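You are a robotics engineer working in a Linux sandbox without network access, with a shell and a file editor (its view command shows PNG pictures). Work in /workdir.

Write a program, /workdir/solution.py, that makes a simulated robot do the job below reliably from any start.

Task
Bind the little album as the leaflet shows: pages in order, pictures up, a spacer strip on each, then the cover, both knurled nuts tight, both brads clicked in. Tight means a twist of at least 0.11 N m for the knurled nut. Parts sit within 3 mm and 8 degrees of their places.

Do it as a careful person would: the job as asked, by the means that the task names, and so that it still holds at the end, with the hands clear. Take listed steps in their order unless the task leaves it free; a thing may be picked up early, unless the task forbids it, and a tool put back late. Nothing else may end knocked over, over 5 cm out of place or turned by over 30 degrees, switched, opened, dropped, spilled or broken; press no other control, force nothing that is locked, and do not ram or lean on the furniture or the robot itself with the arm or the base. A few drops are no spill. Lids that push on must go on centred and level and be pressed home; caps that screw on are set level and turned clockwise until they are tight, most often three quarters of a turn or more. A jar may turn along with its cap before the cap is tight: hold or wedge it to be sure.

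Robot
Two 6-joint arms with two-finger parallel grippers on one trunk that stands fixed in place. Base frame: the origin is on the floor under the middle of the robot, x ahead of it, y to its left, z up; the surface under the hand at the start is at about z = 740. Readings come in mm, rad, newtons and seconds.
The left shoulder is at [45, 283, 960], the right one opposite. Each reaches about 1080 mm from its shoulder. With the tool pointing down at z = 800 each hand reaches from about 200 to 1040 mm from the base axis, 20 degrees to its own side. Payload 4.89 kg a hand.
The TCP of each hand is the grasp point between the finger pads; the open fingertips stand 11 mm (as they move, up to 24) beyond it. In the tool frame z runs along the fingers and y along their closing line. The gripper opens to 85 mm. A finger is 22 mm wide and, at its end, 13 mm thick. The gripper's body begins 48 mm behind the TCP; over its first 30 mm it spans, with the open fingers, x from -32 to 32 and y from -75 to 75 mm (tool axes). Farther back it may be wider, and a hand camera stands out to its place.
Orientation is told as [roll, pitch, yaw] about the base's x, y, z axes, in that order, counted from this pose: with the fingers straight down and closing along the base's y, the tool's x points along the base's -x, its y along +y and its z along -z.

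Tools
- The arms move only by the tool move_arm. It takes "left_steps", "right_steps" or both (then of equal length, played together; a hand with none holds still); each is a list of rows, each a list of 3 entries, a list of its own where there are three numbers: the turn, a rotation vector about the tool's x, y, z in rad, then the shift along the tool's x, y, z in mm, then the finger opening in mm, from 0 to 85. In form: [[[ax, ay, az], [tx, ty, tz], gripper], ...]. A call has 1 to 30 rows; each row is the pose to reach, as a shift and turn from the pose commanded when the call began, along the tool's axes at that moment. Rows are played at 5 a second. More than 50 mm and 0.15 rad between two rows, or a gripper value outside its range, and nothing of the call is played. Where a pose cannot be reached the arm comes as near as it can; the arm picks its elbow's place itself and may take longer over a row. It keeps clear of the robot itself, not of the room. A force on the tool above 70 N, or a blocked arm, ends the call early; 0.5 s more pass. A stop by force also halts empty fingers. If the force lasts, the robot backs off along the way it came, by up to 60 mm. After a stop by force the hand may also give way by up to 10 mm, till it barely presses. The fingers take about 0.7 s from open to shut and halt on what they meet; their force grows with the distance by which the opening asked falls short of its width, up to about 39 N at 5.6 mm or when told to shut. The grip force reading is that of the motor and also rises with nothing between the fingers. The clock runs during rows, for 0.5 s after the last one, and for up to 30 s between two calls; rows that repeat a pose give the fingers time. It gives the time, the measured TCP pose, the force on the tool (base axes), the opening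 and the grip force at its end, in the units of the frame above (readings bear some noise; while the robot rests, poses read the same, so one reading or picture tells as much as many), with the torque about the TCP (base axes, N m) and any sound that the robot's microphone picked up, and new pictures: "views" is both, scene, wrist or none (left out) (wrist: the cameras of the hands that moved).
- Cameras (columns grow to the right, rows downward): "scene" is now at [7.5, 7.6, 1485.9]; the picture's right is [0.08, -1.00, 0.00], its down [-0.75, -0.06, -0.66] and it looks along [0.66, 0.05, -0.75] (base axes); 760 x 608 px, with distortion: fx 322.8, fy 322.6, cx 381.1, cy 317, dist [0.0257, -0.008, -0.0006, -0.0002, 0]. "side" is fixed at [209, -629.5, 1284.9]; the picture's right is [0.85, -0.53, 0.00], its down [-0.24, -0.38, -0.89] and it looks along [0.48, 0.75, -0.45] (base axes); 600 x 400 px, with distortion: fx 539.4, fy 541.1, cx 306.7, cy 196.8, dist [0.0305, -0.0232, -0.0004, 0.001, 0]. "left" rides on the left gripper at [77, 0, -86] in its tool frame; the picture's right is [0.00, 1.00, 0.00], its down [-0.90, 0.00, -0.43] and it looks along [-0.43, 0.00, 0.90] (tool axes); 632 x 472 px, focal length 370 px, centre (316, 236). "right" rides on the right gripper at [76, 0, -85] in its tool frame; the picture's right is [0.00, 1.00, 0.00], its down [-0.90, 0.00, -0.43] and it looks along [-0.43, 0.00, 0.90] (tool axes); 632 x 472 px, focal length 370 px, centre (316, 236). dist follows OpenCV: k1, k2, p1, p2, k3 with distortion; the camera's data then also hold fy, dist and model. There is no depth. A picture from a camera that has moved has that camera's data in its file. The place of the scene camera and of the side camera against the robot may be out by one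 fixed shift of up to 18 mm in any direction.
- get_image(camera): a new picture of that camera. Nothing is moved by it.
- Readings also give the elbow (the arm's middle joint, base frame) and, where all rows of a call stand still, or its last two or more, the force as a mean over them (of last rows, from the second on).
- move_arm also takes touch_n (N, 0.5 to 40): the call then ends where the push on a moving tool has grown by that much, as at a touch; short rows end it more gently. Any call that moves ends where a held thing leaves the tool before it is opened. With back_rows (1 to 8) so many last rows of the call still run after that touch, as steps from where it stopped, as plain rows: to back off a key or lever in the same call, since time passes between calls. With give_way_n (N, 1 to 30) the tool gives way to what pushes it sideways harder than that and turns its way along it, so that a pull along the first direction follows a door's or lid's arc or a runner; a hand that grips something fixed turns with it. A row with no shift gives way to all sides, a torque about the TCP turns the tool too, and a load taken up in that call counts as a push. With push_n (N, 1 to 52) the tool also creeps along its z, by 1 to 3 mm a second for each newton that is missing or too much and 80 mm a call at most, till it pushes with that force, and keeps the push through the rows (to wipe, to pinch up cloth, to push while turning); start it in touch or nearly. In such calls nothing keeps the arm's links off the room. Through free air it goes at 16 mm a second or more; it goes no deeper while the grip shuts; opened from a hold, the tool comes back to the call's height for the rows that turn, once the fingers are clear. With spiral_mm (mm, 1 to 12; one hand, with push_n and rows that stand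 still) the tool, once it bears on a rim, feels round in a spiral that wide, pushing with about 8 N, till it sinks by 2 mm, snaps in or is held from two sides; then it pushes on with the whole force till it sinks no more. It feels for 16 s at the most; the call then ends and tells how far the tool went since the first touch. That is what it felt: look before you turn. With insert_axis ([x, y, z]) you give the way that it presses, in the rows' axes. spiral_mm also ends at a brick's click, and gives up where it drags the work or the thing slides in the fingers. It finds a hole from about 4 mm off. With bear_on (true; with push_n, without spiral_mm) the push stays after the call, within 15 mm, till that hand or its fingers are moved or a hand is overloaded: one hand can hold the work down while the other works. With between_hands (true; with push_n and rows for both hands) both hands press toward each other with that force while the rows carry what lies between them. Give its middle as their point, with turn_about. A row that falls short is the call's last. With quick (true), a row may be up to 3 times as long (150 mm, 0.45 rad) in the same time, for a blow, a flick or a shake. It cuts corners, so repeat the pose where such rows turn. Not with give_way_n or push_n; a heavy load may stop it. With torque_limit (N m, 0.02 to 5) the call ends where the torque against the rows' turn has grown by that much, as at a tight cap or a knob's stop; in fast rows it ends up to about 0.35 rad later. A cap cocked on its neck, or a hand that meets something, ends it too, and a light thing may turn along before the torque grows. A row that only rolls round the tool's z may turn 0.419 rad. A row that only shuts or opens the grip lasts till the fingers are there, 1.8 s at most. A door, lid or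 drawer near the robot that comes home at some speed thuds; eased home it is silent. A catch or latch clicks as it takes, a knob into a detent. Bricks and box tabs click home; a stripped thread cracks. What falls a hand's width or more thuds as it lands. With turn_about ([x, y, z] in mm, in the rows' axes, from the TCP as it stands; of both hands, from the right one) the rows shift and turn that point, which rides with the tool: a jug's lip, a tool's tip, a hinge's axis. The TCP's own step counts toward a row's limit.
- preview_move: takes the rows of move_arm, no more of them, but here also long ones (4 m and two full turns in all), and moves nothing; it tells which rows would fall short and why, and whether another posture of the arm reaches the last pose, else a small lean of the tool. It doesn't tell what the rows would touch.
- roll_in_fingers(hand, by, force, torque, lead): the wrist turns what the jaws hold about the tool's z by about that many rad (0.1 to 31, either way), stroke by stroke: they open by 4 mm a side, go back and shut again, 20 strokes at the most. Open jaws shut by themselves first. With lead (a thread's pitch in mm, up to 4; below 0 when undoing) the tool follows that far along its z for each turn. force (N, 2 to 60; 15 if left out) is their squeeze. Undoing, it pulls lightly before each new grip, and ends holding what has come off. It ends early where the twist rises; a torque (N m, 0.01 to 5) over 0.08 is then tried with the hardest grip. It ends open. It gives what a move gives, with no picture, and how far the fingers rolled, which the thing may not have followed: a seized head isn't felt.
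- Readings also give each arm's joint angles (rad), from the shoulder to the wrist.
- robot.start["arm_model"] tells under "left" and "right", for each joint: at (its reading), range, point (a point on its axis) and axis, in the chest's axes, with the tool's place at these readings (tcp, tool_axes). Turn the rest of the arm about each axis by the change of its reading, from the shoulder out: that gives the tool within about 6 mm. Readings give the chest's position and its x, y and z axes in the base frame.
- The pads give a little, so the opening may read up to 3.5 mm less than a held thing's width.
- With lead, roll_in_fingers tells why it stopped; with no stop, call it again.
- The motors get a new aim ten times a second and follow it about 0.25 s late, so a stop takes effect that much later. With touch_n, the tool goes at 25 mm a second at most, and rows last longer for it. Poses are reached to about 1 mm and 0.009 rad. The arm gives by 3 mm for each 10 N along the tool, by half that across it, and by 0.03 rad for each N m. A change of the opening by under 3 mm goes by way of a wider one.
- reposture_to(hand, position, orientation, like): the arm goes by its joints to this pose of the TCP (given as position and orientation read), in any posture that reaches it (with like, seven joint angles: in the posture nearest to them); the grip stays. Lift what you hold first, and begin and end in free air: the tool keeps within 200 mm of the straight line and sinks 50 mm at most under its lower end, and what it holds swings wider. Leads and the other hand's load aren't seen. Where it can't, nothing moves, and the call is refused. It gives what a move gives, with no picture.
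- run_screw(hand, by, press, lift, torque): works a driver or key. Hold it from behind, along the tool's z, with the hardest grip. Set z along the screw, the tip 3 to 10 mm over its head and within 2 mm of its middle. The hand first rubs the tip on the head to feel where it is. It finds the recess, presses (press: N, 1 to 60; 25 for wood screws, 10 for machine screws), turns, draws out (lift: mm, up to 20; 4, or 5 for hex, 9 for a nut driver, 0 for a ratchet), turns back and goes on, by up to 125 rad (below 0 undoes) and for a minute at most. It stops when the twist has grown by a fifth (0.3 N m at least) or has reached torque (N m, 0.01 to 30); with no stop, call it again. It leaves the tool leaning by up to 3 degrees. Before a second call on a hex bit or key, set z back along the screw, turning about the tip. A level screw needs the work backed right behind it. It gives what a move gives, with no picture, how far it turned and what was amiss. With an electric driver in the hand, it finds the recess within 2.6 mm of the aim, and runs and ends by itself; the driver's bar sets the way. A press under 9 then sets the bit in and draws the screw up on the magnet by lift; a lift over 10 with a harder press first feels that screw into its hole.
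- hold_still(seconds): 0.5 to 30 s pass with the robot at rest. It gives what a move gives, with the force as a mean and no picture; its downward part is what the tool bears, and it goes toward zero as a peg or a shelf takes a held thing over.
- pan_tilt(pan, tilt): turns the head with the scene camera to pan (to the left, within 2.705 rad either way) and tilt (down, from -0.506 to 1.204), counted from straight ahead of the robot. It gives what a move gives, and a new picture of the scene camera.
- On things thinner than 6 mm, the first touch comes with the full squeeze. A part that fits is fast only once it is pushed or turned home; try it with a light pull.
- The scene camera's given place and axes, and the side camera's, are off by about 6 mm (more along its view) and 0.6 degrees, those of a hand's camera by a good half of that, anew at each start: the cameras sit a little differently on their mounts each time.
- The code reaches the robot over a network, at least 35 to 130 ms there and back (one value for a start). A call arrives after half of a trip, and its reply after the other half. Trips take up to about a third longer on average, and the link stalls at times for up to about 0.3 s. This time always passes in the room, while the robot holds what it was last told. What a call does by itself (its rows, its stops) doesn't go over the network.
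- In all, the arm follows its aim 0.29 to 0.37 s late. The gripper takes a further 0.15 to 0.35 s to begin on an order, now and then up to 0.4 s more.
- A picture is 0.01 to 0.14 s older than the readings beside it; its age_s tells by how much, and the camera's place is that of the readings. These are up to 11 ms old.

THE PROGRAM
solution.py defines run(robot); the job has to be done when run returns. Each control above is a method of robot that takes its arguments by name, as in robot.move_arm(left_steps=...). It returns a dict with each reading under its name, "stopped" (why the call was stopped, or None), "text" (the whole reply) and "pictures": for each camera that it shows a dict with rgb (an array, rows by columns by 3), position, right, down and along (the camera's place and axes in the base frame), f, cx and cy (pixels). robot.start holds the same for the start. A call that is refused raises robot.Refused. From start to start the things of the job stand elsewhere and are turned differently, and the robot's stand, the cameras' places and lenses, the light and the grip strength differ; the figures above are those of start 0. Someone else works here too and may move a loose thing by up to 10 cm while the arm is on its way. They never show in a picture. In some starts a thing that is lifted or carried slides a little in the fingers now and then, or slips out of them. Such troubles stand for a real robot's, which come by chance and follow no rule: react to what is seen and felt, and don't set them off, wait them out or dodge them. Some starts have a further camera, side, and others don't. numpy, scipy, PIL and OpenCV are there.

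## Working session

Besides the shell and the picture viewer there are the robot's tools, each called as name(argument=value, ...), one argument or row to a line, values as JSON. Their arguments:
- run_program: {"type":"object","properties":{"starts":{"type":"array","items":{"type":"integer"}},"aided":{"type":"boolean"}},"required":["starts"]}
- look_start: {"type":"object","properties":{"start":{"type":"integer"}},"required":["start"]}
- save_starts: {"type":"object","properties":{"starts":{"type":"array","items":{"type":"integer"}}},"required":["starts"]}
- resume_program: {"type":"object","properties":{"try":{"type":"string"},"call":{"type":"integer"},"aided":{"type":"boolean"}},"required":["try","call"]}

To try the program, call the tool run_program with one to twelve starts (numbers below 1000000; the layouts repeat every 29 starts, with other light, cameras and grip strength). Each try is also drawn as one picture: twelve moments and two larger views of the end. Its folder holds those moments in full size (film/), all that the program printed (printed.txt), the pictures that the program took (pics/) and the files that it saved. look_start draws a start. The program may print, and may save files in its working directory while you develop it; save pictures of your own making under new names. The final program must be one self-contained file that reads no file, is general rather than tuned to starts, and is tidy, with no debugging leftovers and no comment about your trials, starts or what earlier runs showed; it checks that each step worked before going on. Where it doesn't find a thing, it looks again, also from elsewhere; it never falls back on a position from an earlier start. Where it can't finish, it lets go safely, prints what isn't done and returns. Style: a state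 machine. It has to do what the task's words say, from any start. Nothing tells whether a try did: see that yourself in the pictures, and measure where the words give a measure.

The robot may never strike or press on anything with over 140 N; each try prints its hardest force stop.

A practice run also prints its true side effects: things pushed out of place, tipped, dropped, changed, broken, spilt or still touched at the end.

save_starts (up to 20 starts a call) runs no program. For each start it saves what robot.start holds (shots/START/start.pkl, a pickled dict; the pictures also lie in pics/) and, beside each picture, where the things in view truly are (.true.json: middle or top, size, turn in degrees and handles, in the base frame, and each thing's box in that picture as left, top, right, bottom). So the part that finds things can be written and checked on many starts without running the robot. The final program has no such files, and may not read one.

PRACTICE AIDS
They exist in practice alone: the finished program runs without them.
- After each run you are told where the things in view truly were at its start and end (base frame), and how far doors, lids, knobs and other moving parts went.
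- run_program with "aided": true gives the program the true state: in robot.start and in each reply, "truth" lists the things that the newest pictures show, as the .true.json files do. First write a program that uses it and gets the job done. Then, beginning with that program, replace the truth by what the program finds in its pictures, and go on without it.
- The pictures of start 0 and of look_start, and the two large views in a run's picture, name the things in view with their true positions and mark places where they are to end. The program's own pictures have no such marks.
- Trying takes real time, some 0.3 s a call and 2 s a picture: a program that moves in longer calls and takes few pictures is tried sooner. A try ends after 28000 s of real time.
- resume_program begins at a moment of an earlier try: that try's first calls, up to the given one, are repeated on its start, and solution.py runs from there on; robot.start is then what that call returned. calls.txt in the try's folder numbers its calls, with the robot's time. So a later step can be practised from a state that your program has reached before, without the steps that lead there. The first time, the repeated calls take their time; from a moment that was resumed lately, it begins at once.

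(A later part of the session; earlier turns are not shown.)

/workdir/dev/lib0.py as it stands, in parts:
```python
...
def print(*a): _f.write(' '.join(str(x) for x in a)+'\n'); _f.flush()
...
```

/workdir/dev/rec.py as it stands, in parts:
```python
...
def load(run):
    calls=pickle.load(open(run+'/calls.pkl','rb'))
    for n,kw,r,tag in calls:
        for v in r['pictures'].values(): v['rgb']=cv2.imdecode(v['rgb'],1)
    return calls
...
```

```bash
cd /workdir && grep -n -A75 "^NEXT_STEP .*#273" runs/018_start51/log.txt | cut -c1-250 | head -90; ls runs/*/calls.pkl | head -50
```

```text
443:NEXT_STEP front cover #273
444-FIND knurled nut #273
445-SURVEY knurled nut #273
446-   #273 t647 l n13 g28 {'views': 'wrist'} [706.9, 283.3, 994.7] [-0.002, 0.004, -0.007] w 28.1 0.0 F [-0.2, 0.3, -0.3] Tz 0.03 
447-   #274 t649 l n7 g28 {'views': 'wrist'} [908.8, 285.0, 997.0] [0.0, 0.005, -0.007] w 28.1 0.2 F [0.0, 0.3, -0.4] Tz -0.01 
448-   #275 t652 l n10 g28  [635.7, 498.6, 969.9] [-0.002, 0.004, -0.007] w 28.1 0.0 F [-0.3, 0.5, -0.9] Tz -0.01 
449-   #276 t655 r n11 g28 {'views': 'wrist'} [704.3, -3.0, 984.2] [-0.002, 0.004, -0.007] w 27.4 0.1 F [0.1, -0.5, 0.6] Tz 0.01 
450-   #277 t657 r n8 g28 {'views': 'wrist'} [709.2, -253.5, 982.8] [0.0, 0.002, -0.009] w 27.4 0.1 F [-1.2, 0.3, 0.8] Tz -0.01 
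451-   #278 t659 r n6 g28 {'views': 'wrist'} [904.6, -257.2, 982.2] [0.0, 0.004, -0.009] w 27.4 0.0 F [-0.5, 0.7, 0.5] Tz -0.03 
452-   #279 t661 r n7 g28 {'views': 'wrist'} [863.8, -21.2, 978.0] [0.091, -0.176, -0.017] w 27.4 0.0 F [0.9, -0.1, -0.3] Tz 0.0 
453- * survey knurled nut [(0.91, array([ -70.5, -427. ])), (0.91, array([  48., -181.]))]
454- * survey daisy brad [(0.99, array([-214.5,    2. ])), (0.99, array([  94.5, -284.5]))]
455-FIND knurled nut #280
456-   #280 t669 r n10 g28 {'views': 'wrist'} [795.4, -315.4, 843.8] [0.0, 0.004, -0.007] w 27.4 0.0 F [-0.9, 0.6, 0.5] Tz 0.01 
457-   #281 t670 r n4 g28 {'views': 'wrist'} [795.6, -422.4, 845.9] [0.0, 0.005, -0.007] w 27.4 0.0 F [-0.2, 0.3, -0.9] Tz -0.01 
458- * seen knurled nut at [ -64.34 -429.31   -3.  ] yaw 0.75 tilt 0.00 level True agr 0.90
459-PLAN knurled nut #282
460- * plan right at [ -64.34 -429.31   18.12] ang [-0.03  0.    0.  ] w 22.3 open 34.3 cost 0.4 -> ASIDE [ -10. -310.    6.] yaw 0.79 tilt 0.00
461-PICK knurled nut #282
462-   #282 t675 r n5 g34 {'views': 'wrist'} [762.9, -375.7, 795.7] [0.001, 0.005, -0.04] w 35.0 0.2 F [0.0, -0.5, 0.0] Tz 0.01 
463- * before [ 0.33 -0.29  0.  ] 0.000 0.943
464-   #283 t676 r n2 g34  [764.0, -374.6, 795.8] [0.002, -0.003, -0.04] w 35.0 0.0 F [-0.6, 0.4, 0.0] Tz -0.02 
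465-   #284 t679 r n10 g34 {'touch_n': 3} [765.8, -375.3, 766.4] [0.002, -0.003, -0.04] w 35.0 0.0 F [0.1, -0.3, 0.1] Tz -0.02 
466-   #285 t680 r n2 g34  [764.9, -374.3, 767.4] [0.002, -0.003, -0.04] w 35.0 0.1 F [-0.1, 0.0, -0.3] Tz -0.01 
467-   #286 t681 r n2 g34  [764.9, -374.3, 767.3] [0.002, -0.003, -0.04] w 35.0 0.0 F [-0.8, -0.2, 1.1] Tz 0.0 
468-   #287 t682 r n2 g34  [765.0, -373.5, 768.6] [-0.005, 0.002, -0.045] w 35.0 0.1 F [0.1, 0.3, 0.9] Tz 0.02 
469-   #288 t684 r n1 g0  [765.0, -373.4, 768.5] [-0.005, 0.002, -0.045] w 21.4 36.1 F [-0.1, 0.1, 0.3] Tz -0.01 
470-SET_ASIDE knurled nut #289
471-   #289 t685 r n3 g0  [763.9, -372.9, 801.7] [-0.005, 0.002, -0.045] w 21.4 36.0 F [0.1, 1.4, -0.5] Tz -0.02 
472-   #290 t687 r n7 g0  [819.1, -256.3, 791.4] [0.0, -0.002, -0.01] w 21.4 35.8 F [0.7, -0.4, 0.5] Tz -0.01 
473-   #291 t689 r n5 g0 {'touch_n': 2.5} [819.8, -255.4, 778.1] [0.0, -0.002, -0.01] w 21.4 35.8 F [-0.6, -0.3, -0.5] Tz 0.0 
474-   #292 t691 r n1 g29  [819.8, -255.3, 778.1] [0.0, -0.002, -0.009] w 29.3 0.1 F [-0.4, 0.4, 0.2] Tz 0.01 
475-FIND knurled nut #293
476-   #293 t692 r n2 g29  [818.8, -255.5, 795.9] [0.0, -0.003, -0.009] w 29.3 0.1 F [0.6, 0.0, 0.6] Tz 0.01 
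477-   #294 t693 r n4 g28 {'views': 'wrist'} [861.3, -200.1, 843.1] [0.0, -0.002, -0.01] w 27.4 0.0 F [-0.4, 0.3, -0.1] Tz -0.01 
478-   #295 t695 r n4 g28 {'views': 'wrist'} [855.7, -310.7, 842.9] [0.0, -0.003, -0.01] w 27.4 0.0 F [-0.3, 0.2, -0.4] Tz -0.03 
479- * seen knurled nut at [ -10.43 -310.58    6.  ] yaw 0.00 tilt 0.00 level True agr 0.95
480-PLAN knurled nut #296
481- * plan right at [ -10.43 -310.58   27.11] ang [0. 0. 0.] w 22.4 open 34.4 cost 0.3 -> ASIDE [ -10. -310.    6.] yaw -0.00 tilt 0.00
482-PICK knurled nut #296
483-   #296 t699 r n3 g34 {'views': 'wrist'} [821.5, -255.4, 805.0] [0.0, -0.003, -0.01] w 34.8 0.0 F [0.4, -0.2, 0.2] Tz -0.01 
484- * before [ 0.33 -0.14  0.  ] 0.000 0.989
485-   #297 t700 r n2 g34  [818.9, -255.4, 803.8] [0.0, 0.005, -0.01] w 34.8 0.0 F [-0.4, 0.4, -0.1] Tz 0.0 
486-   #298 t703 r n10 g34 {'touch_n': 3} [816.4, -255.4, 775.8] [0.0, 0.005, -0.01] w 34.8 0.1 F [0.9, 0.0, 0.0] Tz 0.0 
487-   #299 t704 r n2 g34  [818.2, -255.6, 775.6] [0.0, 0.005, -0.01] w 34.8 0.1 F [-0.4, 0.2, 0.0] Tz 0.01 
488-   #300 t706 r n2 g34  [819.3, -255.4, 776.6] [0.0, -0.003, -0.01] w 34.8 0.0 F [0.6, -0.6, 0.0] Tz 0.02 
489-   #301 t707 r n1 g0  [819.3, -255.4, 776.6] [0.0, -0.003, -0.01] w 21.2 35.8 F [-0.7, 0.2, -0.1] Tz -0.01 
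490-SET_ASIDE knurled nut #302
491-   #302 t708 r n2 g0  [819.3, -256.2, 799.6] [0.0, -0.003, -0.01] w 21.2 36.3 F [0.0, 0.5, 0.0] Tz 0.0 
492-   #303 t710 r n4 g0  [819.2, -254.5, 791.9] [0.0, -0.003, -0.01] w 21.2 36.3 F [-0.6, 0.2, -0.5] Tz 0.03 
493-   #304 t712 r n5 g0 {'touch_n': 2.5} [819.6, -254.7, 776.5] [0.0, -0.003, -0.01] w 21.2 36.1 F [0.3, 1.2, -0.7] Tz 0.0 
494-   #305 t713 r n1 g29  [819.5, -254.7, 775.8] [0.0, -0.003, -0.01] w 29.6 0.0 F [0.0, 0.1, -0.8] Tz 0.03 
495-FIND knurled nut #306
496-   #306 t714 r n2 g29  [819.5, -254.7, 794.5] [0.0, -0.003, -0.01] w 29.6 0.1 F [0.2, -0.1, -0.5] Tz -0.01 
497-   #307 t716 r n4 g28 {'views': 'wrist'} [855.0, -200.1, 842.4] [-0.001, -0.003, -0.012] w 28.3 0.1 F [-0.2, 0.1, -0.4] Tz 0.01 
498-   #308 t718 r n4 g28 {'views': 'wrist'} [856.5, -311.4, 842.9] [0.0, -0.003, -0.012] w 28.3 0.0 F [-0.1, -0.5, 0.3] Tz -0.02 
499- * seen knurled nut at [ -10.18 -309.65    6.  ] yaw 2.34 tilt 0.00 level True agr 0.95
500-PLAN knurled nut #309
501- * plan right at [ -10.18 -309.65   27.12] ang [-0.02  0.    0.  ] w 22.3 open 34.3 cost 0.3 -> ASIDE [ -10. -310.    6.] yaw 2.36 tilt 0.00
502-PICK knurled nut #309
503-   #309 t722 r n3 g34 {'views': 'wrist'} [820.6, -252.8, 806.7] [0.0, -0.002, -0.031] w 34.3 0.0 F [-0.6, -0.2, -0.2] Tz 0.01 
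504- * before [ 0.28 -0.18  0.  ] 0.000 0.988
505-   #310 t724 r n2 g34  [819.4, -254.6, 805.0] [0.0, -0.002, -0.031] w 34.3 0.1 F [-0.5, -0.3, 0.0] Tz 0.0 
506-   #311 t726 r n10 g34 {'touch_n': 3} [820.5, -254.4, 773.8] [0.0, 0.0, -0.031] w 34.3 0.2 F [0.2, 0.0, 0.2] Tz -0.03 
507-   #312 t728 r n2 g34  [819.5, -254.6, 776.1] [0.0, -0.002, -0.023] w 34.3 0.0 F [-0.9, 0.2, -0.5] Tz -0.03 
508-   #313 t729 r n1 g0  [819.5, -254.6, 776.0] [0.0, -0.002, -0.023] w 21.6 35.5 F [0.7, -0.6, -0.7] Tz 0.02 
509-SET_ASIDE knurled nut #314
510-   #314 t730 r n2 g0  [820.5, -254.3, 798.4] [0.0, -0.002, -0.023] w 21.6 35.8 F [-0.4, 0.0, -0.9] Tz -0.02 
511-   #315 t732 r n4 g0  [820.5, -255.5, 791.1] [0.0, 0.0, -0.007] w 21.6 35.6 F [0.1, 0.0, 0.2] Tz 0.01 
512-   #316 t734 r n5 g0 {'touch_n': 2.5} [819.2, -254.6, 776.6] [0.0, -0.002, -0.007] w 21.6 35.7 F [-0.1, 0.0, -0.4] Tz 0.01 
513-   #317 t735 r n1 g30  [819.3, -254.6, 776.6] [0.0, -0.002, -0.007] w 29.5 0.1 F [-0.4, -0.6, -0.1] Tz -0.01 
514-FIND knurled nut #318
515-   #318 t736 r n2 g30  [819.8, -255.4, 795.4] [0.0, -0.002, -0.007] w 29.5 0.0 F [-0.2, 0.0, -0.3] Tz 0.05 
516-   #319 t739 r n4 g28 {'views': 'wrist'} [855.4, -198.3, 842.6] [-0.002, 0.0, -0.009] w 27.8 0.1 F [0.4, -0.8, 0.6] Tz 0.01 
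517-   #320 t740 r n4 g28 {'views': 'wrist'} [859.3, -311.3, 842.6] [-0.002, 0.0, -0.009] w 27.8 0.0 F [-0.1, -0.8, 0.1] Tz -0.02 
518- * seen knurled nut at [ -10.62 -309.58    6.  ] yaw 0.77 tilt 0.00 level True agr 0.95
runs/013_start1/calls.pkl
runs/013_start15/calls.pkl
runs/013_start18/calls.pkl
runs/013_start4/calls.pkl
runs/014_start37/calls.pkl
runs/014_start38/calls.pkl
runs/014_start45/calls.pkl
runs/014_start48/calls.pkl
runs/014_start50/calls.pkl
runs/014_start53/calls.pkl
runs/014_start55/calls.pkl
runs/014_start56/calls.pkl
runs/015_start9/calls.pkl
runs/016_start65/calls.pkl
runs/016_start66/calls.pkl
runs/016_start81/calls.pkl
runs/017_start66/calls.pkl
runs/018_start32/calls.pkl
runs/018_start40/calls.pkl
runs/018_start77/calls.pkl
```

```bash
cd /workdir && sed -n '/^NEXT_STEP .*#306/,/^PLAN/p' runs/018_start33/log.txt | grep -v "^   #" | cut -c1-250;  sed -n '/^NEXT_STEP .*#445/,$p' runs/018_start33/log.txt | grep -v "^   #" | cut -c1-250; python dev/brief.py 018_start29 018_start30 018_start32 018_start40 018_start44 018_start77 | sed 's/([^)]*)//g' | grep -v ": F P C St @*K *$" | cut -c1-200
```

```text
NEXT_STEP front cover #306
FIND knurled nut #306
SURVEY knurled nut #306
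 * survey knurled nut [(0.91, array([-54. , -77.5])), (0.89, array([-153. ,  -23.5]))]
 * survey daisy brad [(1.0, array([-174. , -335.5])), (0.97, array([ 159. , -260.5]))]
FIND knurled nut #313
 * seen knurled nut at [-55.76 -76.34   6.  ] yaw 2.36 tilt 0.00 level True agr 0.98
PLAN knurled nut #315
NEXT_STEP daisy brad #445
FIND daisy brad #445
FIND daisy brad #447
SURVEY daisy brad #447
 * survey daisy brad [(0.76, array([ 160.5, -259. ]))]
FIND daisy brad #454
FIND daisy brad #457
SURVEY daisy brad #457
 * survey daisy brad [(0.68, array([ 153., -262.]))]
FIND daisy brad #464
FIND daisy brad #468
SURVEY daisy brad #468
 * survey daisy brad [(0.68, array([ 160.5, -260.5]))]
FIND daisy brad #475
 * seen daisy brad at [ 161.07 -259.4    -1.64] yaw 0.08 tilt 0.47 level False agr 0.49
FIND daisy brad #479
SURVEY daisy brad #479
 * survey daisy brad [(0.56, array([ 160.5, -260.5]))]
FIND daisy brad #487
FIND daisy brad #490
SURVEY daisy brad #490
Stopped in SURVEY: no daisy brad was found
GIVE_UP daisy brad #490
Not done: daisy brad
cpu 97.874056171
== 018_start29
LOC CAL 
#18 red: F SURVEY F P C St @K B-3.0,0.3  
#44 spacer: F P ASIDE F P C St K  
#156 spacer: F ~0.67 P ASIDE F ~1.57 P ASIDE F ~1.57 P ASIDE F ~1.57 P ASIDE F ~1.57 P ASIDE F ~1.56 P ASIDE F ~1.57 P ASIDE F P C St K  
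#282 spacer: F DRAG F P C St K  
#321 knurle: F SURVEY F P C Th Ti K  
#380 knurle: F P F P C Th @Ti K  
#439 daisy: F ~0.52 P C Cl <snap#448> K  
#455 daisy: F ~0.54 P C Cl <snap#466> K  
#473 daisy: FIN The album is bound. cpu 99.176228064 
== 018_start30
LOC CAL 
#18 red: F SURVEY F P C St @K  
#49 spacer: F P ASIDE F P C St @K  
#86 yellow: F P C St K B0.0,-1.3  
#193 spacer: F ~0.11 P ASIDE F P C St @K  
#286 knurle: F SURVEY F P C Th Ti K  
#353 knurle: F P C Th @Ti K  
#414 daisy: F P C Cl <snap#427> K  
#434 daisy: F ~2.62 F SURVEY F ~2.51 P ASIDE LOST#454 F ~1.66 P F ~1.66 P ASIDE F ~0.54 P C Cl @<snap#495> K  
#502 daisy: FIN The album is bound. cpu 84.077168473 
== 018_start32
LOC CAL 
#18 red: F SURVEY F P C St @K  
#46 spacer: F P C St @K B-0.3,-2.1  
#137 green: F P C St @K B0.3,1.4  
#193 spacer: F ~0.32 P ASIDE F P C St K  
#242 knurle: F SURVEY F P C Th @Ti K  
#303 knurle: F P C Th Ti K  
#360 daisy: F ~0.62 P C Cl <snap#368> K  
#375 daisy: F P C Cl <snap#383> K  
#390 daisy: FIN The album is bound. cpu 73.895734879 
== 018_start40
LOC CAL 
#18 red: F SURVEY F P C St @K B-0.4,2.2  
#86 spacer: F P C St @K B-0.2,-1.0  
#205 spacer: F ~0.27 P ASIDE F P C St K  
#258 knurle: F SURVEY F ~0.65 P ASIDE F P C Th Ti K  
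#340 knurle: F P C Th Ti K  
#398 daisy: F P C Cl <snap#407> K  
#414 daisy: F P C Cl <snap#424> K  
#431 daisy: FIN The album is bound. cpu 76.223916604 
== 018_start44
LOC CAL 
#18 red: F SURVEY F P C St @K B-2.6,1.3  
#91 spacer: F ~0.89 P ASIDE F ~1.57 P ASIDE F ~1.57 P ASIDE F ~1.57 P ASIDE F P C St @K  
#232 spacer: F ~0.25 P ASIDE F P C St K  
#284 spacer: F ~0.25 P ASIDE F P C St @K  
#340 knurle: F SURVEY F P C Th @Ti K  
#410 knurle: F P C Th Ti K  
#470 daisy: F P C Cl <snap#481> K  
#488 daisy: F P C Cl @<snap#499> K  
#506 daisy: FIN The album is bound. cpu 88.161718837 
== 018_start77
LOC CAL 
#18 red: F SURVEY F P C St K  
#42 spacer: F ~0.39 P ASIDE F P C St K  
#249 knurle: F SURVEY F P C Th Ti K  
#314 knurle: F P C Th Ti K  
#372 daisy: F P C Cl @<snap#380> K  
#387 daisy: F ~0.62 P C Cl <snap#396> K  
#403 daisy: FIN The album is bound. cpu 79.24606525600001 
```

```bash
cd /workdir && sed -n '/^NEXT_STEP .*#156/,/^NEXT_STEP .*#2[0-9][0-9]/p' runs/018_start29/log.txt | cut -c1-220 | head -75; sed -n '/^NEXT_STEP .*#445/,$p' runs/018_start33/log.txt | cut -c1-200 | head -60; cat dev/rec.py
```

```text
NEXT_STEP green page #156
FIND spacer strip #156
   #156 t410 l n13 g28  [529.5, 545.9, 969.2] [0.0, -0.001, -0.002] w 28.0 0.0 F [0.3, -1.0, -0.5] Tz 0.0 
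   #157 t413 r n11 g28 {'views': 'wrist'} [732.0, -44.2, 872.4] [-0.002, 0.001, 0.003] w 27.8 0.2 F [0.4, -0.3, -0.3] Tz -0.02 
   #158 t415 r n4 g28 {'views': 'wrist'} [731.8, -155.9, 872.7] [0.0, 0.001, 0.003] w 27.8 0.0 F [0.1, -0.3, -0.1] Tz 0.02 
 * seen spacer strip at [ -22.89 -207.49    6.63] yaw 1.57 tilt 0.67 level False agr 0.98
PLAN spacer strip #159
 * plan right at [  -8.9  -207.49   24.48] ang [-0. -0. -0.] w 15.0 open 27.0 cost 4.3 -> ASIDE [ -10.   -150.      6.84] yaw 1.05 tilt 0.67
PICK spacer strip #159
   #159 t418 r n4 g27 {'views': 'wrist'} [721.2, -102.5, 801.0] [0.0, 0.001, 0.003] w 27.8 0.0 F [0.3, -0.3, 0.4] Tz 0.0 
 * before [ 0.17 -0.28  0.  ] -0.001 0.987
   #160 t421 r n10 g27 {'touch_n': 3} [722.2, -102.4, 773.9] [0.0, 0.001, 0.003] w 27.8 0.1 F [-0.3, 0.1, 0.0] Tz 0.01 
   #161 t423 r n1 g0  [722.2, -102.4, 773.9] [0.0, 0.001, 0.003] w 3.6 21.2 F [-1.0, -0.2, 0.3] Tz -0.01 
SET_ASIDE spacer strip #162
   #162 t424 r n2 g0  [721.5, -102.5, 797.5] [0.0, 0.001, 0.003] w 3.6 21.6 F [0.4, -0.5, 0.1] Tz 0.03 
   #163 t426 r n7 g0  [733.5, -51.9, 789.7] [-0.003, 0.002, -0.52] w 3.6 20.8 F [-0.8, -0.5, -0.1] Tz -0.01 
   #164 t428 r n5 g0  [733.7, -52.1, 793.2] [-0.55, 0.004, -0.522] w 3.6 21.6 F [-0.6, 0.1, 0.4] Tz 0.02 
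   #165 t429 r n5 g0 {'touch_n': 2.5} [733.9, -52.3, 778.5] [-0.552, 0.003, -0.522] w 3.6 21.2 F [-0.3, 0.2, -1.3] Tz 0.01 
   #166 t431 r n1 g12  [733.9, -52.3, 778.6] [-0.552, 0.003, -0.522] w 12.0 0.1 F [0.2, 0.4, -0.9] Tz 0.0 
   #167 t432 r n4 g12  [740.5, -40.9, 799.7] [-0.552, 0.003, -0.522] w 12.0 0.2 F [0.5, 0.3, 0.3] Tz -0.02 
FIND spacer strip #168
   #168 t433 r n1 g12  [740.4, -40.9, 810.7] [-0.552, 0.003, -0.522] w 12.0 0.1 F [0.1, 0.4, 0.2] Tz -0.02 
   #169 t435 r n6 g28 {'views': 'wrist'} [767.2, -15.7, 870.0] [-0.001, 0.002, -0.522] w 27.8 0.0 F [0.7, -1.0, 1.1] Tz -0.01 
   #170 t437 r n4 g28 {'views': 'wrist'} [712.0, -110.9, 870.3] [-0.001, 0.002, -0.522] w 27.8 0.0 F [0.4, 0.4, 0.1] Tz -0.03 
 * seen spacer strip at [ -15.81 -161.05    9.42] yaw 1.05 tilt 1.57 level False agr 0.93
PLAN spacer strip #171
 * plan right at [ -15.87 -161.02   24.55] ang [-0.52 -0.   -0.  ] w 4.1 open 16.1 cost 0.4 -> ASIDE [ -10.   -150.      9.67] yaw 1.05 tilt 1.57
PICK spacer strip #171
   #171 t440 r n4 g16 {'views': 'wrist'} [714.7, -54.7, 803.5] [0.0, -0.002, -0.515] w 16.1 0.0 F [1.0, 0.1, -0.5] Tz -0.02 
 * before [-0.17  0.08  0.  ] 0.000 0.983
   #172 t442 r n2 g16  [714.0, -55.8, 802.8] [0.002, -0.002, -0.515] w 16.1 0.1 F [0.8, 0.8, 0.6] Tz -0.01 
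   #173 t444 r n10 g16 {'touch_n': 3} [714.7, -56.4, 773.5] [0.0, -0.002, -0.515] w 16.1 0.0 F [0.2, 0.0, -0.2] Tz 0.02 
   #174 t446 r n1 g0  [714.7, -56.5, 773.5] [0.0, -0.002, -0.515] w 4.0 21.3 F [-0.2, 0.1, 0.5] Tz -0.02 
SET_ASIDE spacer strip #175
   #175 t447 r n2 g0  [714.9, -56.3, 796.3] [0.0, -0.002, -0.515] w 4.0 22.1 F [0.4, -0.9, -0.3] Tz 0.03 
   #176 t448 r n4 g0  [721.2, -45.5, 788.9] [0.0, -0.002, -0.523] w 4.0 21.7 F [-0.4, 0.9, -0.4] Tz 0.02 
   #177 t450 r n5 g0  [721.2, -44.7, 793.3] [-0.548, 0.0, -0.526] w 4.0 21.6 F [-0.1, 0.7, 0.4] Tz 0.02 
   #178 t452 r n5 g0 {'touch_n': 2.5} [721.1, -45.7, 778.4] [-0.548, 0.0, -0.526] w 4.0 21.4 F [0.6, -0.1, -0.1] Tz -0.02 
   #179 t454 r n1 g12  [721.1, -45.7, 778.4] [-0.548, 0.0, -0.526] w 12.1 0.1 F [-1.2, -0.5, -0.1] Tz 0.0 
   #180 t455 r n4 g12  [727.5, -34.2, 799.3] [-0.548, 0.0, -0.526] w 12.1 0.1 F [0.1, 0.3, 0.2] Tz 0.03 
FIND spacer strip #181
   #181 t456 r n1 g12  [727.3, -34.2, 810.2] [-0.548, 0.0, -0.526] w 12.1 0.2 F [1.0, -0.4, 0.0] Tz -0.01 
   #182 t458 r n6 g28 {'views': 'wrist'} [768.6, -15.5, 870.8] [0.0, 0.004, -0.525] w 28.1 0.0 F [0.2, 0.8, -0.5] Tz 0.05 
   #183 t460 r n4 g28 {'views': 'wrist'} [712.2, -110.8, 869.3] [0.0, 0.004, -0.525] w 28.1 0.0 F [0.5, 0.9, 0.1] Tz 0.03 
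 * seen spacer strip at [ -16.54 -162.73    9.45] yaw 1.04 tilt 1.57 level False agr 0.93
PLAN spacer strip #184
 * plan right at [ -16.63 -162.68   24.57] ang [-0.53 -0.   -0.01] w 4.1 open 16.1 cost 0.4 -> ASIDE [ -10.   -150.      9.68] yaw 1.04 tilt 1.57
PICK spacer strip #184
   #184 t463 r n4 g16 {'views': 'wrist'} [714.1, -58.1, 803.0] [0.002, -0.005, -0.527] w 15.8 0.0 F [0.5, -0.1, -0.6] Tz -0.03 
 * before [-0.06  0.38  0.  ] 0.001 0.982
   #185 t466 r n10 g16 {'touch_n': 3} [714.1, -58.3, 773.1] [0.002, -0.005, -0.527] w 15.8 0.0 F [-0.7, -0.6, 2.6] Tz 0.01 
   #186 t467 r n2 g16  [713.9, -57.0, 773.2] [0.0, -0.005, -0.519] w 15.8 0.2 F [0.2, -0.1, 0.1] Tz 0.01 
   #187 t468 r n1 g0  [713.9, -57.0, 773.2] [0.0, -0.005, -0.519] w 4.0 21.9 F [0.2, 1.1, -0.4] Tz -0.01 
SET_ASIDE spacer strip #188
   #188 t470 r n2 g0  [713.5, -57.2, 796.2] [0.0, -0.005, -0.519] w 4.0 21.8 F [0.0, 0.2, 0.3] Tz -0.01 
   #189 t471 r n4 g0  [719.7, -44.9, 787.4] [-0.005, 0.002, -0.527] w 4.0 21.2 F [-0.2, -0.4, -0.9] Tz 0.0 
   #190 t473 r n5 g0  [719.9, -45.0, 792.0] [-0.55, 0.0, -0.529] w 4.0 21.2 F [-0.2, -0.3, -0.9] Tz 0.0 
   #191 t474 r n5 g0 {'touch_n': 2.5} [720.0, -45.2, 777.3] [-0.55, 0.002, -0.529] w 4.0 21.9 F [-0.9, -0.6, 0.6] Tz 0.01 
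   #192 t476 r n1 g12  [720.0, -45.2, 777.3] [-0.55, 0.002, -0.529] w 11.9 0.0 F [-0.2, -0.3, 0.0] Tz 0.01 
   #193 t478 r n4 g12  [727.2, -34.1, 799.1] [-0.55, 0.002, -0.529] w 11.9 0.0 F [-0.6, 0.3, -0.4] Tz 0.0 
FIND spacer strip #194
   #194 t479 r n1 g12  [727.3, -34.1, 810.4] [-0.55, 0.0, -0.529] w 11.9 0.1 F [-0.5, 0.5, 0.2] Tz -0.04 
   #195 t481 r n6 g28 {'views': 'wrist'} [768.0, -15.2, 870.7] [0.0, 0.002, -0.527] w 27.7 0.1 F [0.5, -0.2, 0.1] Tz 0.02 
   #196 t482 r n4 g28 {'views': 'wrist'} [712.4, -110.7, 868.7] [0.0, 0.002, -0.527] w 27.7 0.1 F [0.3, 0.7, 0.0] Tz 0.0 
 * seen spacer strip at [ -16.79 -161.28    9.4 ] yaw 1.04 tilt 1.57 level False agr 0.93
PLAN spacer strip #197
 * plan right at [ -16.85 -161.24   24.55] ang [-0.53 -0.   -0.  ] w 4.1 open 16.1 cost 0.4 -> ASIDE [ -10.   -150.      9.65] yaw 1.04 tilt 1.57
PICK spacer strip #197
   #197 t486 r n4 g16 {'views': 'wrist'} [712.4, -57.0, 802.3] [0.0, -0.002, -0.527] w 15.9 0.1 F [-1.1, -0.4, 0.0] Tz 0.0 
 * before [-0.28  0.12  0.  ] -0.001 0.983
   #198 t487 r n2 g16  [713.4, -55.9, 803.4] [0.002, -0.002, -0.527] w 15.9 0.0 F [-0.7, -0.6, -1.1] Tz 0.01 
   #199 t490 r n11 g16 {'touch_n': 3} [714.3, -55.8, 773.2] [0.002, -0.002, -0.527] w 15.9 0.0 F [-0.6, 0.1, 1.2] Tz 0.03 
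   #200 t492 r n2 g16  [713.6, -56.6, 773.5] [-0.004, -0.007, -0.527] w 15.9 0.1 F [-0.3, 0.4, 0.3] Tz 0.01 
   #201 t493 r n1 g0  [713.5, -56.3, 773.5] [-0.006, -0.007, -0.527] w 4.2 21.8 F [0.2, -0.6, -0.6] Tz 0.0 
SET_ASIDE spacer strip #202
NEXT_STEP daisy brad #445
FIND daisy brad #445
   #445 t1059 r n13 g28 {'views': 'wrist'} [828.5, -298.6, 946.9] [0.002, -0.002, 0.007] w 28.1 0.1 F [0.4, 1.0, 0.3] Tz 0.02 
   #446 t1062 r n12 g28 {'views': 'wrist'} [827.7, -408.9, 834.2] [-0.002, 0.001, 0.0] w 28.1 0.1 F [0.4, -0.1, -0.3] Tz 0.01 
FIND daisy brad #447
SURVEY daisy brad #447
   #447 t1066 r n12 g28 {'views': 'wrist'} [507.7, -153.9, 979.1] [-0.002, 0.001, 0.0] w 28.1 0.1 F [0.0, 0.0, -0.3] Tz 0.0 
   #448 t1068 r n8 g28 {'views': 'wrist'} [505.8, -404.7, 983.6] [0.0, 0.001, 0.0] w 28.1 0.1 F [0.6, -0.4, 0.6] Tz 0.0 
   #449 t1070 r n7 g28 {'views': 'wrist'} [704.5, -404.8, 982.8] [-0.002, 0.003, 0.002] w 28.1 0.1 F [0.2, 0.0, 0.2] Tz -0.01 
   #450 t1073 r n8 g28 {'views': 'wrist'} [704.6, -154.5, 979.3] [-0.002, 0.001, 0.002] w 28.1 0.0 F [-0.6, -0.8, -0.1] Tz -0.04 
   #451 t1076 r n13 g28  [434.8, -534.9, 968.7] [0.0, 0.001, 0.0] w 28.1 0.0 F [0.7, 0.7, 0.0] Tz -0.01 
   #452 t1079 l n7 g28 {'views': 'wrist'} [507.7, 136.9, 980.7] [0.002, -0.002, 0.011] w 27.8 0.0 F [-1.0, 0.2, -0.1] Tz 0.03 
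   #453 t1081 l n7 g28 {'views': 'wrist'} [709.5, 136.8, 979.2] [0.002, 0.0, 0.011] w 27.8 0.1 F [-0.3, 0.1, -0.7] Tz 0.0 
 * survey daisy brad [(0.76, array([ 160.5, -259. ]))]
FIND daisy brad #454
   #454 t1086 l n10 g28  [431.7, 344.2, 966.6] [0.0, -0.004, 0.011] w 27.8 0.1 F [0.3, 0.7, 0.5] Tz 0.0 
   #455 t1090 r n13 g28 {'views': 'wrist'} [829.2, -299.5, 950.5] [-0.002, 0.001, 0.0] w 28.1 0.0 F [0.5, -0.6, -1.0] Tz -0.01 
   #456 t1094 r n13 g28 {'views': 'wrist'} [830.3, -408.6, 834.5] [-0.002, 0.001, 0.0] w 28.1 0.1 F [0.1, -0.1, -0.1] Tz 0.03 
FIND daisy brad #457
SURVEY daisy brad #457
   #457 t1098 r n14 g28 {'views': 'wrist'} [465.1, -93.0, 983.8] [-0.004, 0.002, 0.7] w 28.1 0.1 F [-0.6, -0.4, 0.3] Tz -0.02 
   #458 t1101 r n8 g28 {'views': 'wrist'} [467.9, -344.1, 979.1] [-0.002, 0.002, 0.698] w 28.1 0.1 F [0.1, 0.4, 0.6] Tz -0.06 
   #459 t1103 r n6 g28 {'views': 'wrist'} [665.7, -347.3, 980.2] [-0.002, 0.004, 0.7] w 28.1 0.1 F [0.7, 0.6, 0.1] Tz -0.01 
   #460 t1105 r n8 g28 {'views': 'wrist'} [663.9, -93.6, 979.8] [-0.004, 0.002, 0.7] w 28.1 0.1 F [-1.2, 1.2, 0.5] Tz -0.01 
   #461 t1109 r n14 g28  [432.8, -533.1, 969.7] [-0.003, 0.0, 0.0] w 28.1 0.1 F [0.0, 0.0, -0.7] Tz -0.01 
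   #462 t1111 l n7 g28 {'views': 'wrist'} [465.5, 198.2, 980.6] [0.002, -0.002, 0.712] w 27.8 0.0 F [0.1, 0.5, 0.2] Tz 0.02 
   #463 t1113 l n7 g28 {'views': 'wrist'} [667.4, 202.2, 981.3] [0.002, 0.0, 0.71] w 27.8 0.1 F [-0.8, -0.2, 0.7] Tz 0.02 
 * survey daisy brad [(0.68, array([ 153., -262.]))]
FIND daisy brad #464
   #464 t1117 l n8 g28  [427.5, 342.2, 971.2] [0.002, 0.0, 0.007] w 27.8 0.1 F [-0.1, -1.0, 0.9] Tz 0.02 
   #465 t1120 r n13 g28 {'views': 'wrist'} [821.2, -300.3, 933.3] [-0.005, 0.002, 0.0] w 28.1 0.1 F [-0.1, -0.3, 0.2] Tz 0.01 
   #466 t1121 r n1 g28  [820.6, -301.3, 934.5] [-0.003, 0.0, 0.0] w 28.1 0.0 F [0.1, 0.0, -0.5] Tz -0.03 
   #467 t1124 r n11 g28 {'views': 'wrist'} [822.5, -412.1, 847.6] [-0.002, 0.002, 0.0] w 28.1 0.0 F [0.3, 0.2, 0.8] Tz 0.02 
FIND daisy brad #468
SURVEY daisy brad #468
   #468 t1127 r n11 g28 {'views': 'wrist'} [544.6, -218.2, 982.6] [0.0, 0.002, -0.698] w 28.1 0.0 F [-0.1, 0.8, -0.4] Tz 0.0 
   #469 t1130 r n8 g28 {'views': 'wrist'} [547.3, -466.5, 982.0] [0.0, 0.004, -0.698] w 28.1 0.1 F [0.3, 0.1, -0.5] Tz 0.0 
   #470 t1132 r n6 g28 {'views': 'wrist'} [748.4, -464.0, 979.9] [-0.002, 0.004, -0.698] w 28.1 0.1 F [0.1, -0.1, 0.1] Tz -0.01 
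   #471 t1134 r n8 g28 {'views': 'wrist'} [745.3, -216.3, 980.3] [0.0, 0.002, -0.698] w 28.1 0.1 F [-0.1, 0.6, -0.1] Tz -0.02 
   #472 t1138 r n13 g28  [436.1, -538.1, 968.9] [0.004, 0.003, 0.005] w 28.1 0.1 F [0.9, -0.8, -0.1] Tz 0.0 
   #473 t1140 l n9 g28 {'views': 'wrist'} [555.3, 71.0, 979.2] [0.002, 0.002, -0.691] w 27.8 0.0 F [0.0, 0.3, 0.3] Tz -0.03 
   #474 t1142 l n6 g28 {'views': 'wrist'} [749.6, 75.3, 979.7] [0.0, 0.004, -0.689] w 27.8 0.1 F [-0.6, -0.2, 0.9] Tz 0.02 
 * survey daisy brad [(0.68, array([ 160.5, -260.5]))]
FIND daisy brad #475
   #475 t1147 l n12 g28  [428.3, 340.5, 969.9] [0.004, 0.0, 0.007] w 27.8 0.0 F [0.3, 0.7, 0.2] Tz -0.01 
   #476 t1150 r n13 g28 {'views': 'wrist'} [830.8, -298.2, 949.6] [0.002, 0.005, 0.005] w 28.1 0.1 F [-0.1, 0.1, 0.1] Tz 0.01 
   #477 t1151 r n1 g28  [831.4, -298.3, 950.5] [0.002, 0.003, 0.004] w 28.1 0.1 F [-0.4, 0.9, 0.2] Tz 0.01 
   #478 t1154 r n13 g28 {'views': 'wrist'} [828.3, -410.3, 836.2] [0.002, 0.003, 0.004] w 28.1 0.0 F [-0.6, 0.6, -0.6] Tz 0.0 
 * seen daisy brad at [ 161.07 -259.4    -1.64] yaw 0.08 tilt 0.47 level False agr 0.49
FIND daisy brad #479
SURVEY daisy brad #479
   #479 t1156 r n1 g28  [827.9, -411.4, 848.6] [0.002, 0.005, 0.004] w 28.1 0.0 F [0.7, -0.1, -0.2] Tz -0.01 
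   #480 t1159 r n11 g28 {'views': 'wrist'} [594.8, -155.0, 979.9] [0.0, -0.002, 0.003] w 28.1 0.0 F [0.4, -0.5, -0.7] Tz -0.01 
   #481 t1162 r n8 g28 {'views': 'wrist'} [598.2, -403.2, 981.7] [0.002, 0.0, 0.003] w 28.1 0.1 F [-0.1, -0.6, -1.2] Tz 0.02 
   #482 t1164 r n6 g28 {'views': 'wrist'} [794.8, -404.8, 979.7] [0.0, 0.0, 0.003] w 28.1 0.1 F [0.1, 0.2, -0.1] Tz -0.02 
   #483 t1166 r n8 g28 {'views': 'wrist'} [794.8, -153.8, 981.4] [0.0, 0.0, 0.003] w 28.1 0.2 F [0.4, 0.3, 0.3] Tz 0.01 
   #484 t1170 r n15 g28  [435.3, -537.4, 968.3] [0.002, -0.002, 0.003] w 28.1 0.0 F [-0.7, -0.2, -0.8] Tz 0.04 
   #485 t1172 l n8 g28 {'views': 'wrist'} [597.7, 138.3, 979.7] [0.004, -0.002, 0.009] w 27.8 0.0 F [-0.7, 0.7, 0.9] Tz -0.01 
   #486 t1175 l n7 g28 {'views': 'wrist'} [800.7, 138.5, 981.1] [0.002, 0.0, 0.007] w 27.8 0.0 F [-0.7, -0.1, 0.7] Tz -0.02 
 * survey daisy brad [(0.56, array([ 160.5, -260.5]))]
import pickle,cv2,numpy as np
def load(run):
    calls=pickle.load(open(run+'/calls.pkl','rb'))
    for n,kw,r,tag in calls:
        for v in r['pictures'].values(): v['rgb']=cv2.imdecode(v['rgb'],1)
    return calls
def montage(ims,cols,out='tmp/m.png',sc=1.):
    ims=[cv2.resize(i,None,fx=sc,fy=sc,interpolation=cv2.INTER_CUBIC if sc>1 else cv2.INTER_AREA) if sc!=1 else i for i in ims]
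    h=max(i.shape[0] for i in ims);w=max(i.shape[1] for i in ims); n=(len(ims)+cols-1)//cols
    M=np.zeros((n*h,cols*w,3),np.uint8)
    for k,i in enumerate(ims): M[k//cols*h:k//cols*h+i.shape[0],k%cols*w:k%cols*w+i.shape[1]]=i
    cv2.imwrite(out,M[:,:,::-1])
def label(im,t):
    im=np.ascontiguousarray(im); cv2.putText(im,t,(3,14),0,0.5,(255,0,0),1); return im
if __name__=='__main__':
    import sys
    # rec.py run cols scale crop|- [call numbers]
    C=load(sys.argv[1]); crop=None if sys.argv[4]=='-' else [int(x) for x in sys.argv[4].split(',')]
    idx=[]
    for a in sys.argv[5:]:
        idx+=list(range(int(a.split('-')[0]),int(a.split('-')[-1])+1))
    ims=[]; sc=float(sys.argv[3])
    for i in idx or range(1,len(C)):
        if i>=len(C): break
        for k,v in C[i][2]['pictures'].items():
            im=v['rgb']
            if crop: im=im[crop[1]:crop[3],crop[0]:crop[2]]
            im=cv2.resize(im,None,fx=sc,fy=sc,interpolation=cv2.INTER_CUBIC if sc>1 else cv2.INTER_AREA)
            ims.append(label(im,f'{i} {k[0]} {C[i][3][:40]}'))
    montage(ims,int(sys.argv[2]))
```

View /workdir/runs/018_start33/film.png

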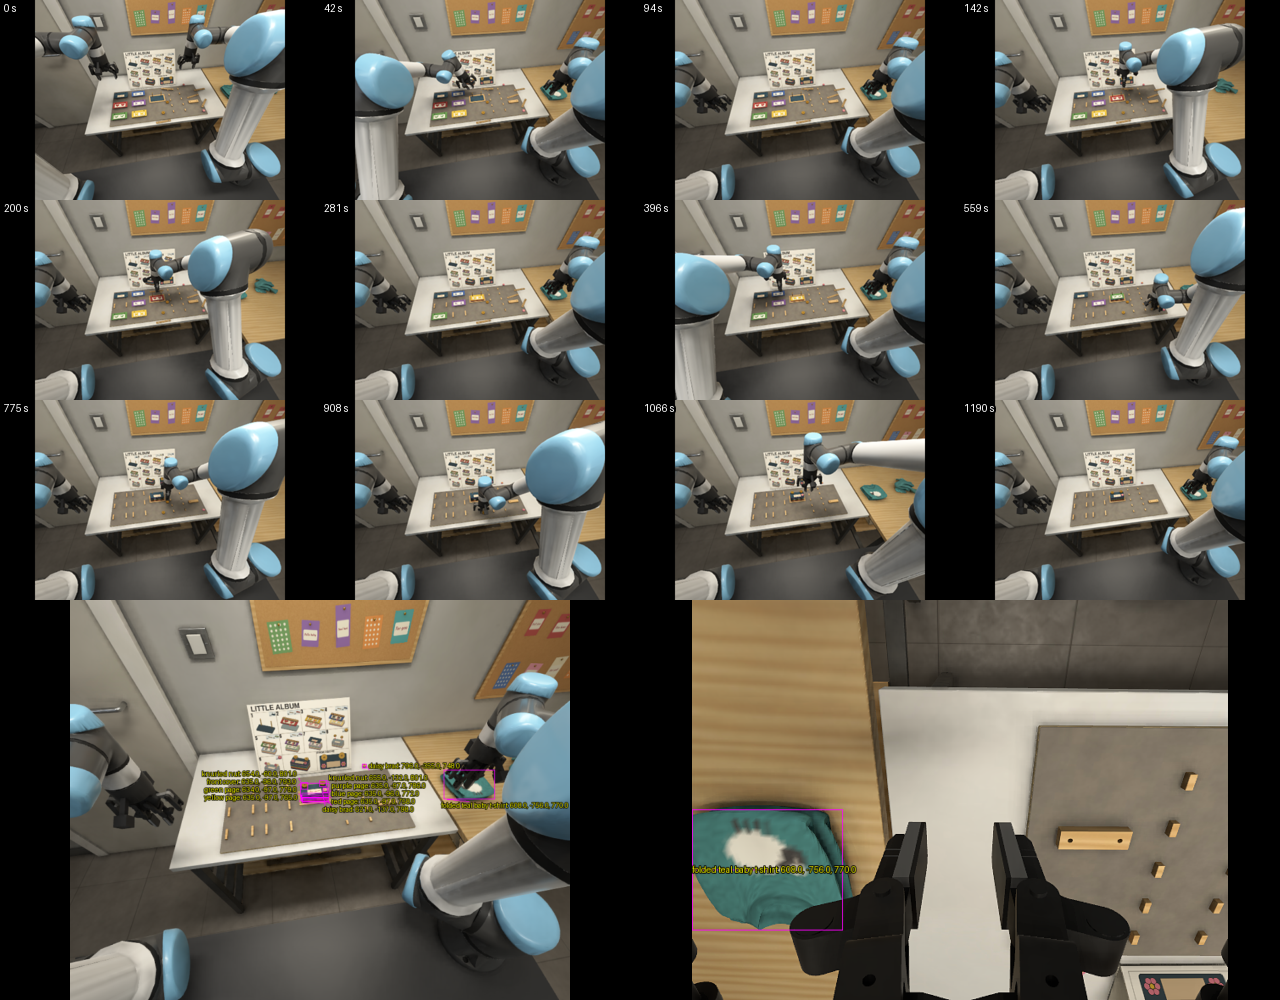

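```bash
cd /workdir && grep -h "survey daisy\|seen daisy" runs/013_start4/log.txt runs/018_start30/log.txt | cut -c1-200; python - <<'E'
import json,glob
for f in sorted(glob.glob('shots/4/pics/*.true.json')):
    d=json.load(open(f)); d=d if isinstance(d,list) else d.get('things',d)
    print(f,[ (t['name'],t.get('centre')) for t in d if 'brad' in t['name']])
E
ls runs/013_start4; sed -n '/^NEXT_STEP .*#434/,$p' runs/018_start30/log.txt | cut -c1-220 | grep -v "'views'" | head -70
```

```text
 * survey daisy brad [(1.0, array([-186., -313.])), (1.0, array([ 147., -130.]))]
 * seen daisy brad at [-186.73 -314.16   10.  ] yaw 0.40 tilt 0.00 level True agr 0.89
 * seen daisy brad at [ 146.14 -129.53    2.95] yaw 0.52 tilt 2.62 level False agr 0.69
 * survey daisy brad [(0.69, array([ 147., -130.]))]
 * seen daisy brad at [ 146.64 -129.42    2.36] yaw 1.76 tilt 2.51 level False agr 0.80
 * seen daisy brad at [ 140.95 -160.24    1.08] yaw -1.13 tilt 1.66 level False agr 0.84
 * seen daisy brad at [ 141.23 -160.25    0.78] yaw -1.21 tilt 1.66 level False agr 0.84
 * seen daisy brad at [  80.01 -146.87    9.5 ] yaw -2.62 tilt 0.54 level False agr 0.92
shots/4/pics/000_left.true.json [('daisy brad', [757.0, -357.0, 757.0]), ('daisy brad', [453.0, -428.0, 757.0])]
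shots/4/pics/000_right.true.json [('daisy brad', [757.0, -357.0, 757.0]), ('daisy brad', [453.0, -428.0, 757.0])]
shots/4/pics/000_scene.true.json [('daisy brad', [757.0, -357.0, 757.0]), ('daisy brad', [453.0, -428.0, 757.0])]
shots/4/pics/000_side.true.json [('daisy brad', [757.0, -357.0, 757.0]), ('daisy brad', [453.0, -428.0, 757.0])]
calls.pkl
calls.txt
film.png
log.txt
printed.txt
solution.py
NEXT_STEP daisy brad #434
FIND daisy brad #434
 * seen daisy brad at [ 146.14 -129.53    2.95] yaw 0.52 tilt 2.62 level False agr 0.69
FIND daisy brad #436
SURVEY daisy brad #436
   #440 t1004 r n13 g28  [629.7, -536.4, 971.5] [-0.002, 0.0, -0.001] w 27.8 0.0 F [0.0, 0.7, -0.1] Tz 0.01 
 * survey daisy brad [(0.69, array([ 147., -130.]))]
FIND daisy brad #443
   #443 t1013 l n10 g28  [632.7, 348.8, 966.9] [0.0, -0.002, -0.005] w 28.2 0.1 F [-0.9, -0.5, -0.3] Tz 0.0 
 * seen daisy brad at [ 146.64 -129.42    2.36] yaw 1.76 tilt 2.51 level False agr 0.80
PLAN daisy brad #446
 * plan right at [ 136.87 -126.79   25.5 ] ang [-0.   -0.11 -0.4 ] w 20.8 open 32.8 cost 8.9 -> ASIDE [  80.  -150.    10.2] yaw 2.09 tilt 2.16
PICK daisy brad #446
   #446 t1021 r n1 g28  [999.0, -283.3, 899.3] [0.042, -0.192, -0.01] w 27.8 0.1 F [-0.2, -0.2, -0.5] Tz -0.02 
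 * before [-0.22  0.12  0.  ] 0.000 0.848
   #448 t1024 r n2 g33  [968.5, -222.6, 847.3] [-0.11, -0.403, 0.009] w 32.7 0.1 F [-0.3, 0.2, -0.3] Tz 0.04 
   #449 t1030 r n25 g33 {'touch_n': 3} [968.6, -221.4, 771.7] [-0.11, -0.402, 0.009] w 32.7 0.0 F [0.0, -0.6, 0.5] Tz -0.03 
   #450 t1031 r n2 g33  [968.2, -223.4, 773.7] [-0.11, -0.402, 0.009] w 32.7 0.2 F [-0.3, 0.0, 0.7] Tz 0.01 
   #451 t1032 r n2 g33  [969.5, -223.6, 774.6] [-0.11, -0.393, 0.017] w 32.7 0.0 F [-0.2, 0.3, -0.3] Tz -0.01 
   #452 t1033 r n1 g0  [969.5, -223.7, 777.4] [-0.109, -0.395, 0.017] w 3.5 36.5 F [-1.8, 0.3, 4.0] Tz -0.02 
SET_ASIDE daisy brad #453
   #453 t1035 r n6 g0  [972.3, -222.4, 851.2] [-0.11, -0.393, 0.017] w 3.5 35.9 F [0.3, -0.1, -0.4] Tz -0.01 
   #454 t1037 r n6 g0  [893.7, -246.4, 801.3] [-0.009, -0.751, 0.005] w 0.0 32.8 F [-0.1, 0.0, 0.5] Tz -0.01 ['stopped in row 6 (right hand): the held thing left the tool; the commanded pose is now the measured one']
   #455 t1038 r n1 g29  [893.9, -246.4, 801.1] [-0.009, -0.749, 0.004] w 28.9 0.0 F [0.4, 0.3, -0.3] Tz -0.04 
   #456 t1039 r n3 g29  [893.7, -246.6, 840.3] [-0.009, -0.749, 0.004] w 28.9 0.1 F [-0.1, 0.7, -0.6] Tz -0.01 
FIND daisy brad #457
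 * seen daisy brad at [ 140.95 -160.24    1.08] yaw -1.13 tilt 1.66 level False agr 0.84
PLAN daisy brad #461
 * plan right at [ 132.5  -158.95   21.3 ] ang [-0.15 -0.06 -0.4 ] w 20.7 open 32.7 cost 12.6 -> ASIDE [  80.   -150.      9.42] yaw -2.55 tilt 0.51
PICK daisy brad #461
   #461 t1048 r n1 g28  [995.1, -312.1, 890.3] [0.042, -0.195, -0.009] w 28.0 0.0 F [0.7, -0.7, 0.6] Tz -0.01 
 * before [-0.15  0.27  0.  ] 0.000 0.871
   #463 t1051 r n2 g33  [964.8, -255.4, 842.5] [0.0, -0.404, -0.156] w 32.8 0.1 F [-0.1, -0.2, 0.6] Tz 0.01 
   #464 t1057 r n25 g33 {'touch_n': 3} [964.5, -254.3, 772.3] [0.0, -0.404, -0.154] w 32.8 0.1 F [-0.1, 0.1, 0.6] Tz 0.03 ['stopped in row 25 (right hand): the force on the tool changed by as much as was asked; the comma
FIND daisy brad #465
   #465 t1059 r n5 g33  [964.7, -255.5, 841.6] [0.0, -0.402, -0.155] w 32.8 0.1 F [-0.1, 0.2, -0.5] Tz 0.02 
 * seen daisy brad at [ 141.23 -160.25    0.78] yaw -1.21 tilt 1.66 level False agr 0.84
PLAN daisy brad #468
 * plan right at [ 132.67 -158.86   21.3 ] ang [-0.16 -0.06 -0.39] w 20.8 open 26.8 cost 16.3 -> ASIDE [  80.  -150.     9.2] yaw -2.62 tilt 0.51
PICK daisy brad #468
   #468 t1064 r n1 g28  [991.8, -311.8, 885.3] [0.033, -0.194, -0.005] w 27.9 0.1 F [0.9, -0.7, 0.1] Tz -0.01 
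 * before [-0.22  0.17  0.  ] 0.000 0.882
   #470 t1067 r n2 g27  [964.4, -254.9, 843.3] [0.002, -0.396, -0.166] w 26.8 0.0 F [-0.2, 0.2, -0.1] Tz 0.03 
   #471 t1073 r n25 g27 {'touch_n': 3} [965.1, -255.1, 771.1] [0.002, -0.396, -0.166] w 26.8 0.1 F [0.9, 0.1, 1.7] Tz -0.01 
   #472 t1074 r n2 g27  [964.7, -255.1, 771.1] [0.002, -0.408, -0.164] w 26.8 0.1 F [2.9, 0.0, 2.0] Tz 0.05 
   #473 t1075 r n2 g27  [964.7, -255.2, 771.1] [0.0, -0.405, -0.16] w 26.8 0.0 F [1.6, 1.6, 3.8] Tz 0.05 
   #474 t1076 r n2 g27  [964.7, -255.2, 771.1] [0.0, -0.405, -0.16] w 26.8 0.0 F [2.6, 1.5, 3.4] Tz 0.08 
   #475 t1077 r n1 g0  [964.4, -256.5, 770.9] [-0.002, -0.401, -0.167] w 20.8 40.7 F [2.9, -1.5, 3.4] Tz 0.06 
SET_ASIDE daisy brad #476
   #476 t1079 r n5 g0  [966.1, -257.5, 840.6] [0.0, -0.396, -0.169] w 20.8 40.5 F [-0.3, -0.3, -0.6] Tz -0.02 
   #477 t1083 r n17 g0  [912.5, -261.5, 789.0] [-0.002, 0.745, -1.574] w 20.8 41.1 F [-0.3, -0.5, 0.0] Tz 0.01 
   #478 t1085 r n5 g0 {'touch_n': 2.5} [912.6, -260.6, 775.4] [-0.002, 0.745, -1.574] w 20.8 40.9 F [-1.0, -0.2, 1.1] Tz -0.01 
   #479 t1086 r n1 g29  [912.6, -260.6, 775.4] [-0.002, 0.745, -1.574] w 28.4 0.0 F [-0.4, -1.5, 0.1] Tz 0.0 
FIND daisy brad #480
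   #480 t1088 r n2 g29  [913.5, -260.6, 800.9] [-0.002, 0.745, -1.574] w 28.4 0.1 F [-0.5, 0.4, -0.1] Tz -0.03 
 * seen daisy brad at [  80.01 -146.87    9.5 ] yaw -2.62 tilt 0.54 level False agr 0.92
PLAN daisy brad #483
 * plan right at [  79.96 -135.94   27.64] ang [ 1.57 -0.54 -0.  ] w 20.8 open 32.8 cost 3.0 -> seat [-14.  41.  51.] yaw 2.09 tilt 0.00
PICK daisy brad #483
 * before [0.52 0.22 0.  ] 0.000 0.936
   #484 t1100 r n2 g33  [911.1, -231.5, 805.2] [-0.005, 0.54, 1.559] w 32.5 0.1 F [0.7, -1.2, -0.2] Tz -0.03 
   #485 t1103 r n10 g33 {'touch_n': 3} [913.1, -232.1, 777.9] [-0.005, 0.54, 1.559] w 32.5 0.1 F [0.2, 0.1, -0.1] Tz -0.01 
   #486 t1104 r n2 g33  [912.0, -232.0, 775.8] [-0.005, 0.541, 1.558] w 32.5 0.1 F [-0.3, -1.0, 0.4] Tz 0.01 
   #487 t1105 r n2 g33  [912.9, -232.1, 776.0] [-0.005, 0.548, 1.559] w 32.5 0.1 F [0.8, 0.4, 0.1] Tz 0.01 
   #488 t1106 r n2 g33  [913.0, -232.1, 776.0] [-0.005, 0.548, 1.559] w 32.5 0.1 F [-0.4, 0.2, 0.5] Tz -0.01 
   #489 t1108 r n1 g13  [912.4, -232.2, 776.2] [-0.005, 0.539, 1.559] w 21.3 40.8 F [0.2, 0.5, -0.3] Tz 0.03 
CARRY daisy brad #490
   #490 t1109 r n2 g13  [911.1, -233.2, 798.8] [-0.005, 0.539, 1.559] w 21.3 40.6 F [-0.9, -0.8, -0.4] Tz -0.01 
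 * in hand [ 0.01 -0.34  0.  ] 0.000 0.785 454.692 438.587
   #492 t1114 r n2 g13  [820.2, -54.8, 844.7] [-0.002, 0.0, 0.0] w 21.3 41.2 F [0.6, 0.6, -0.2] Tz -0.01 
```

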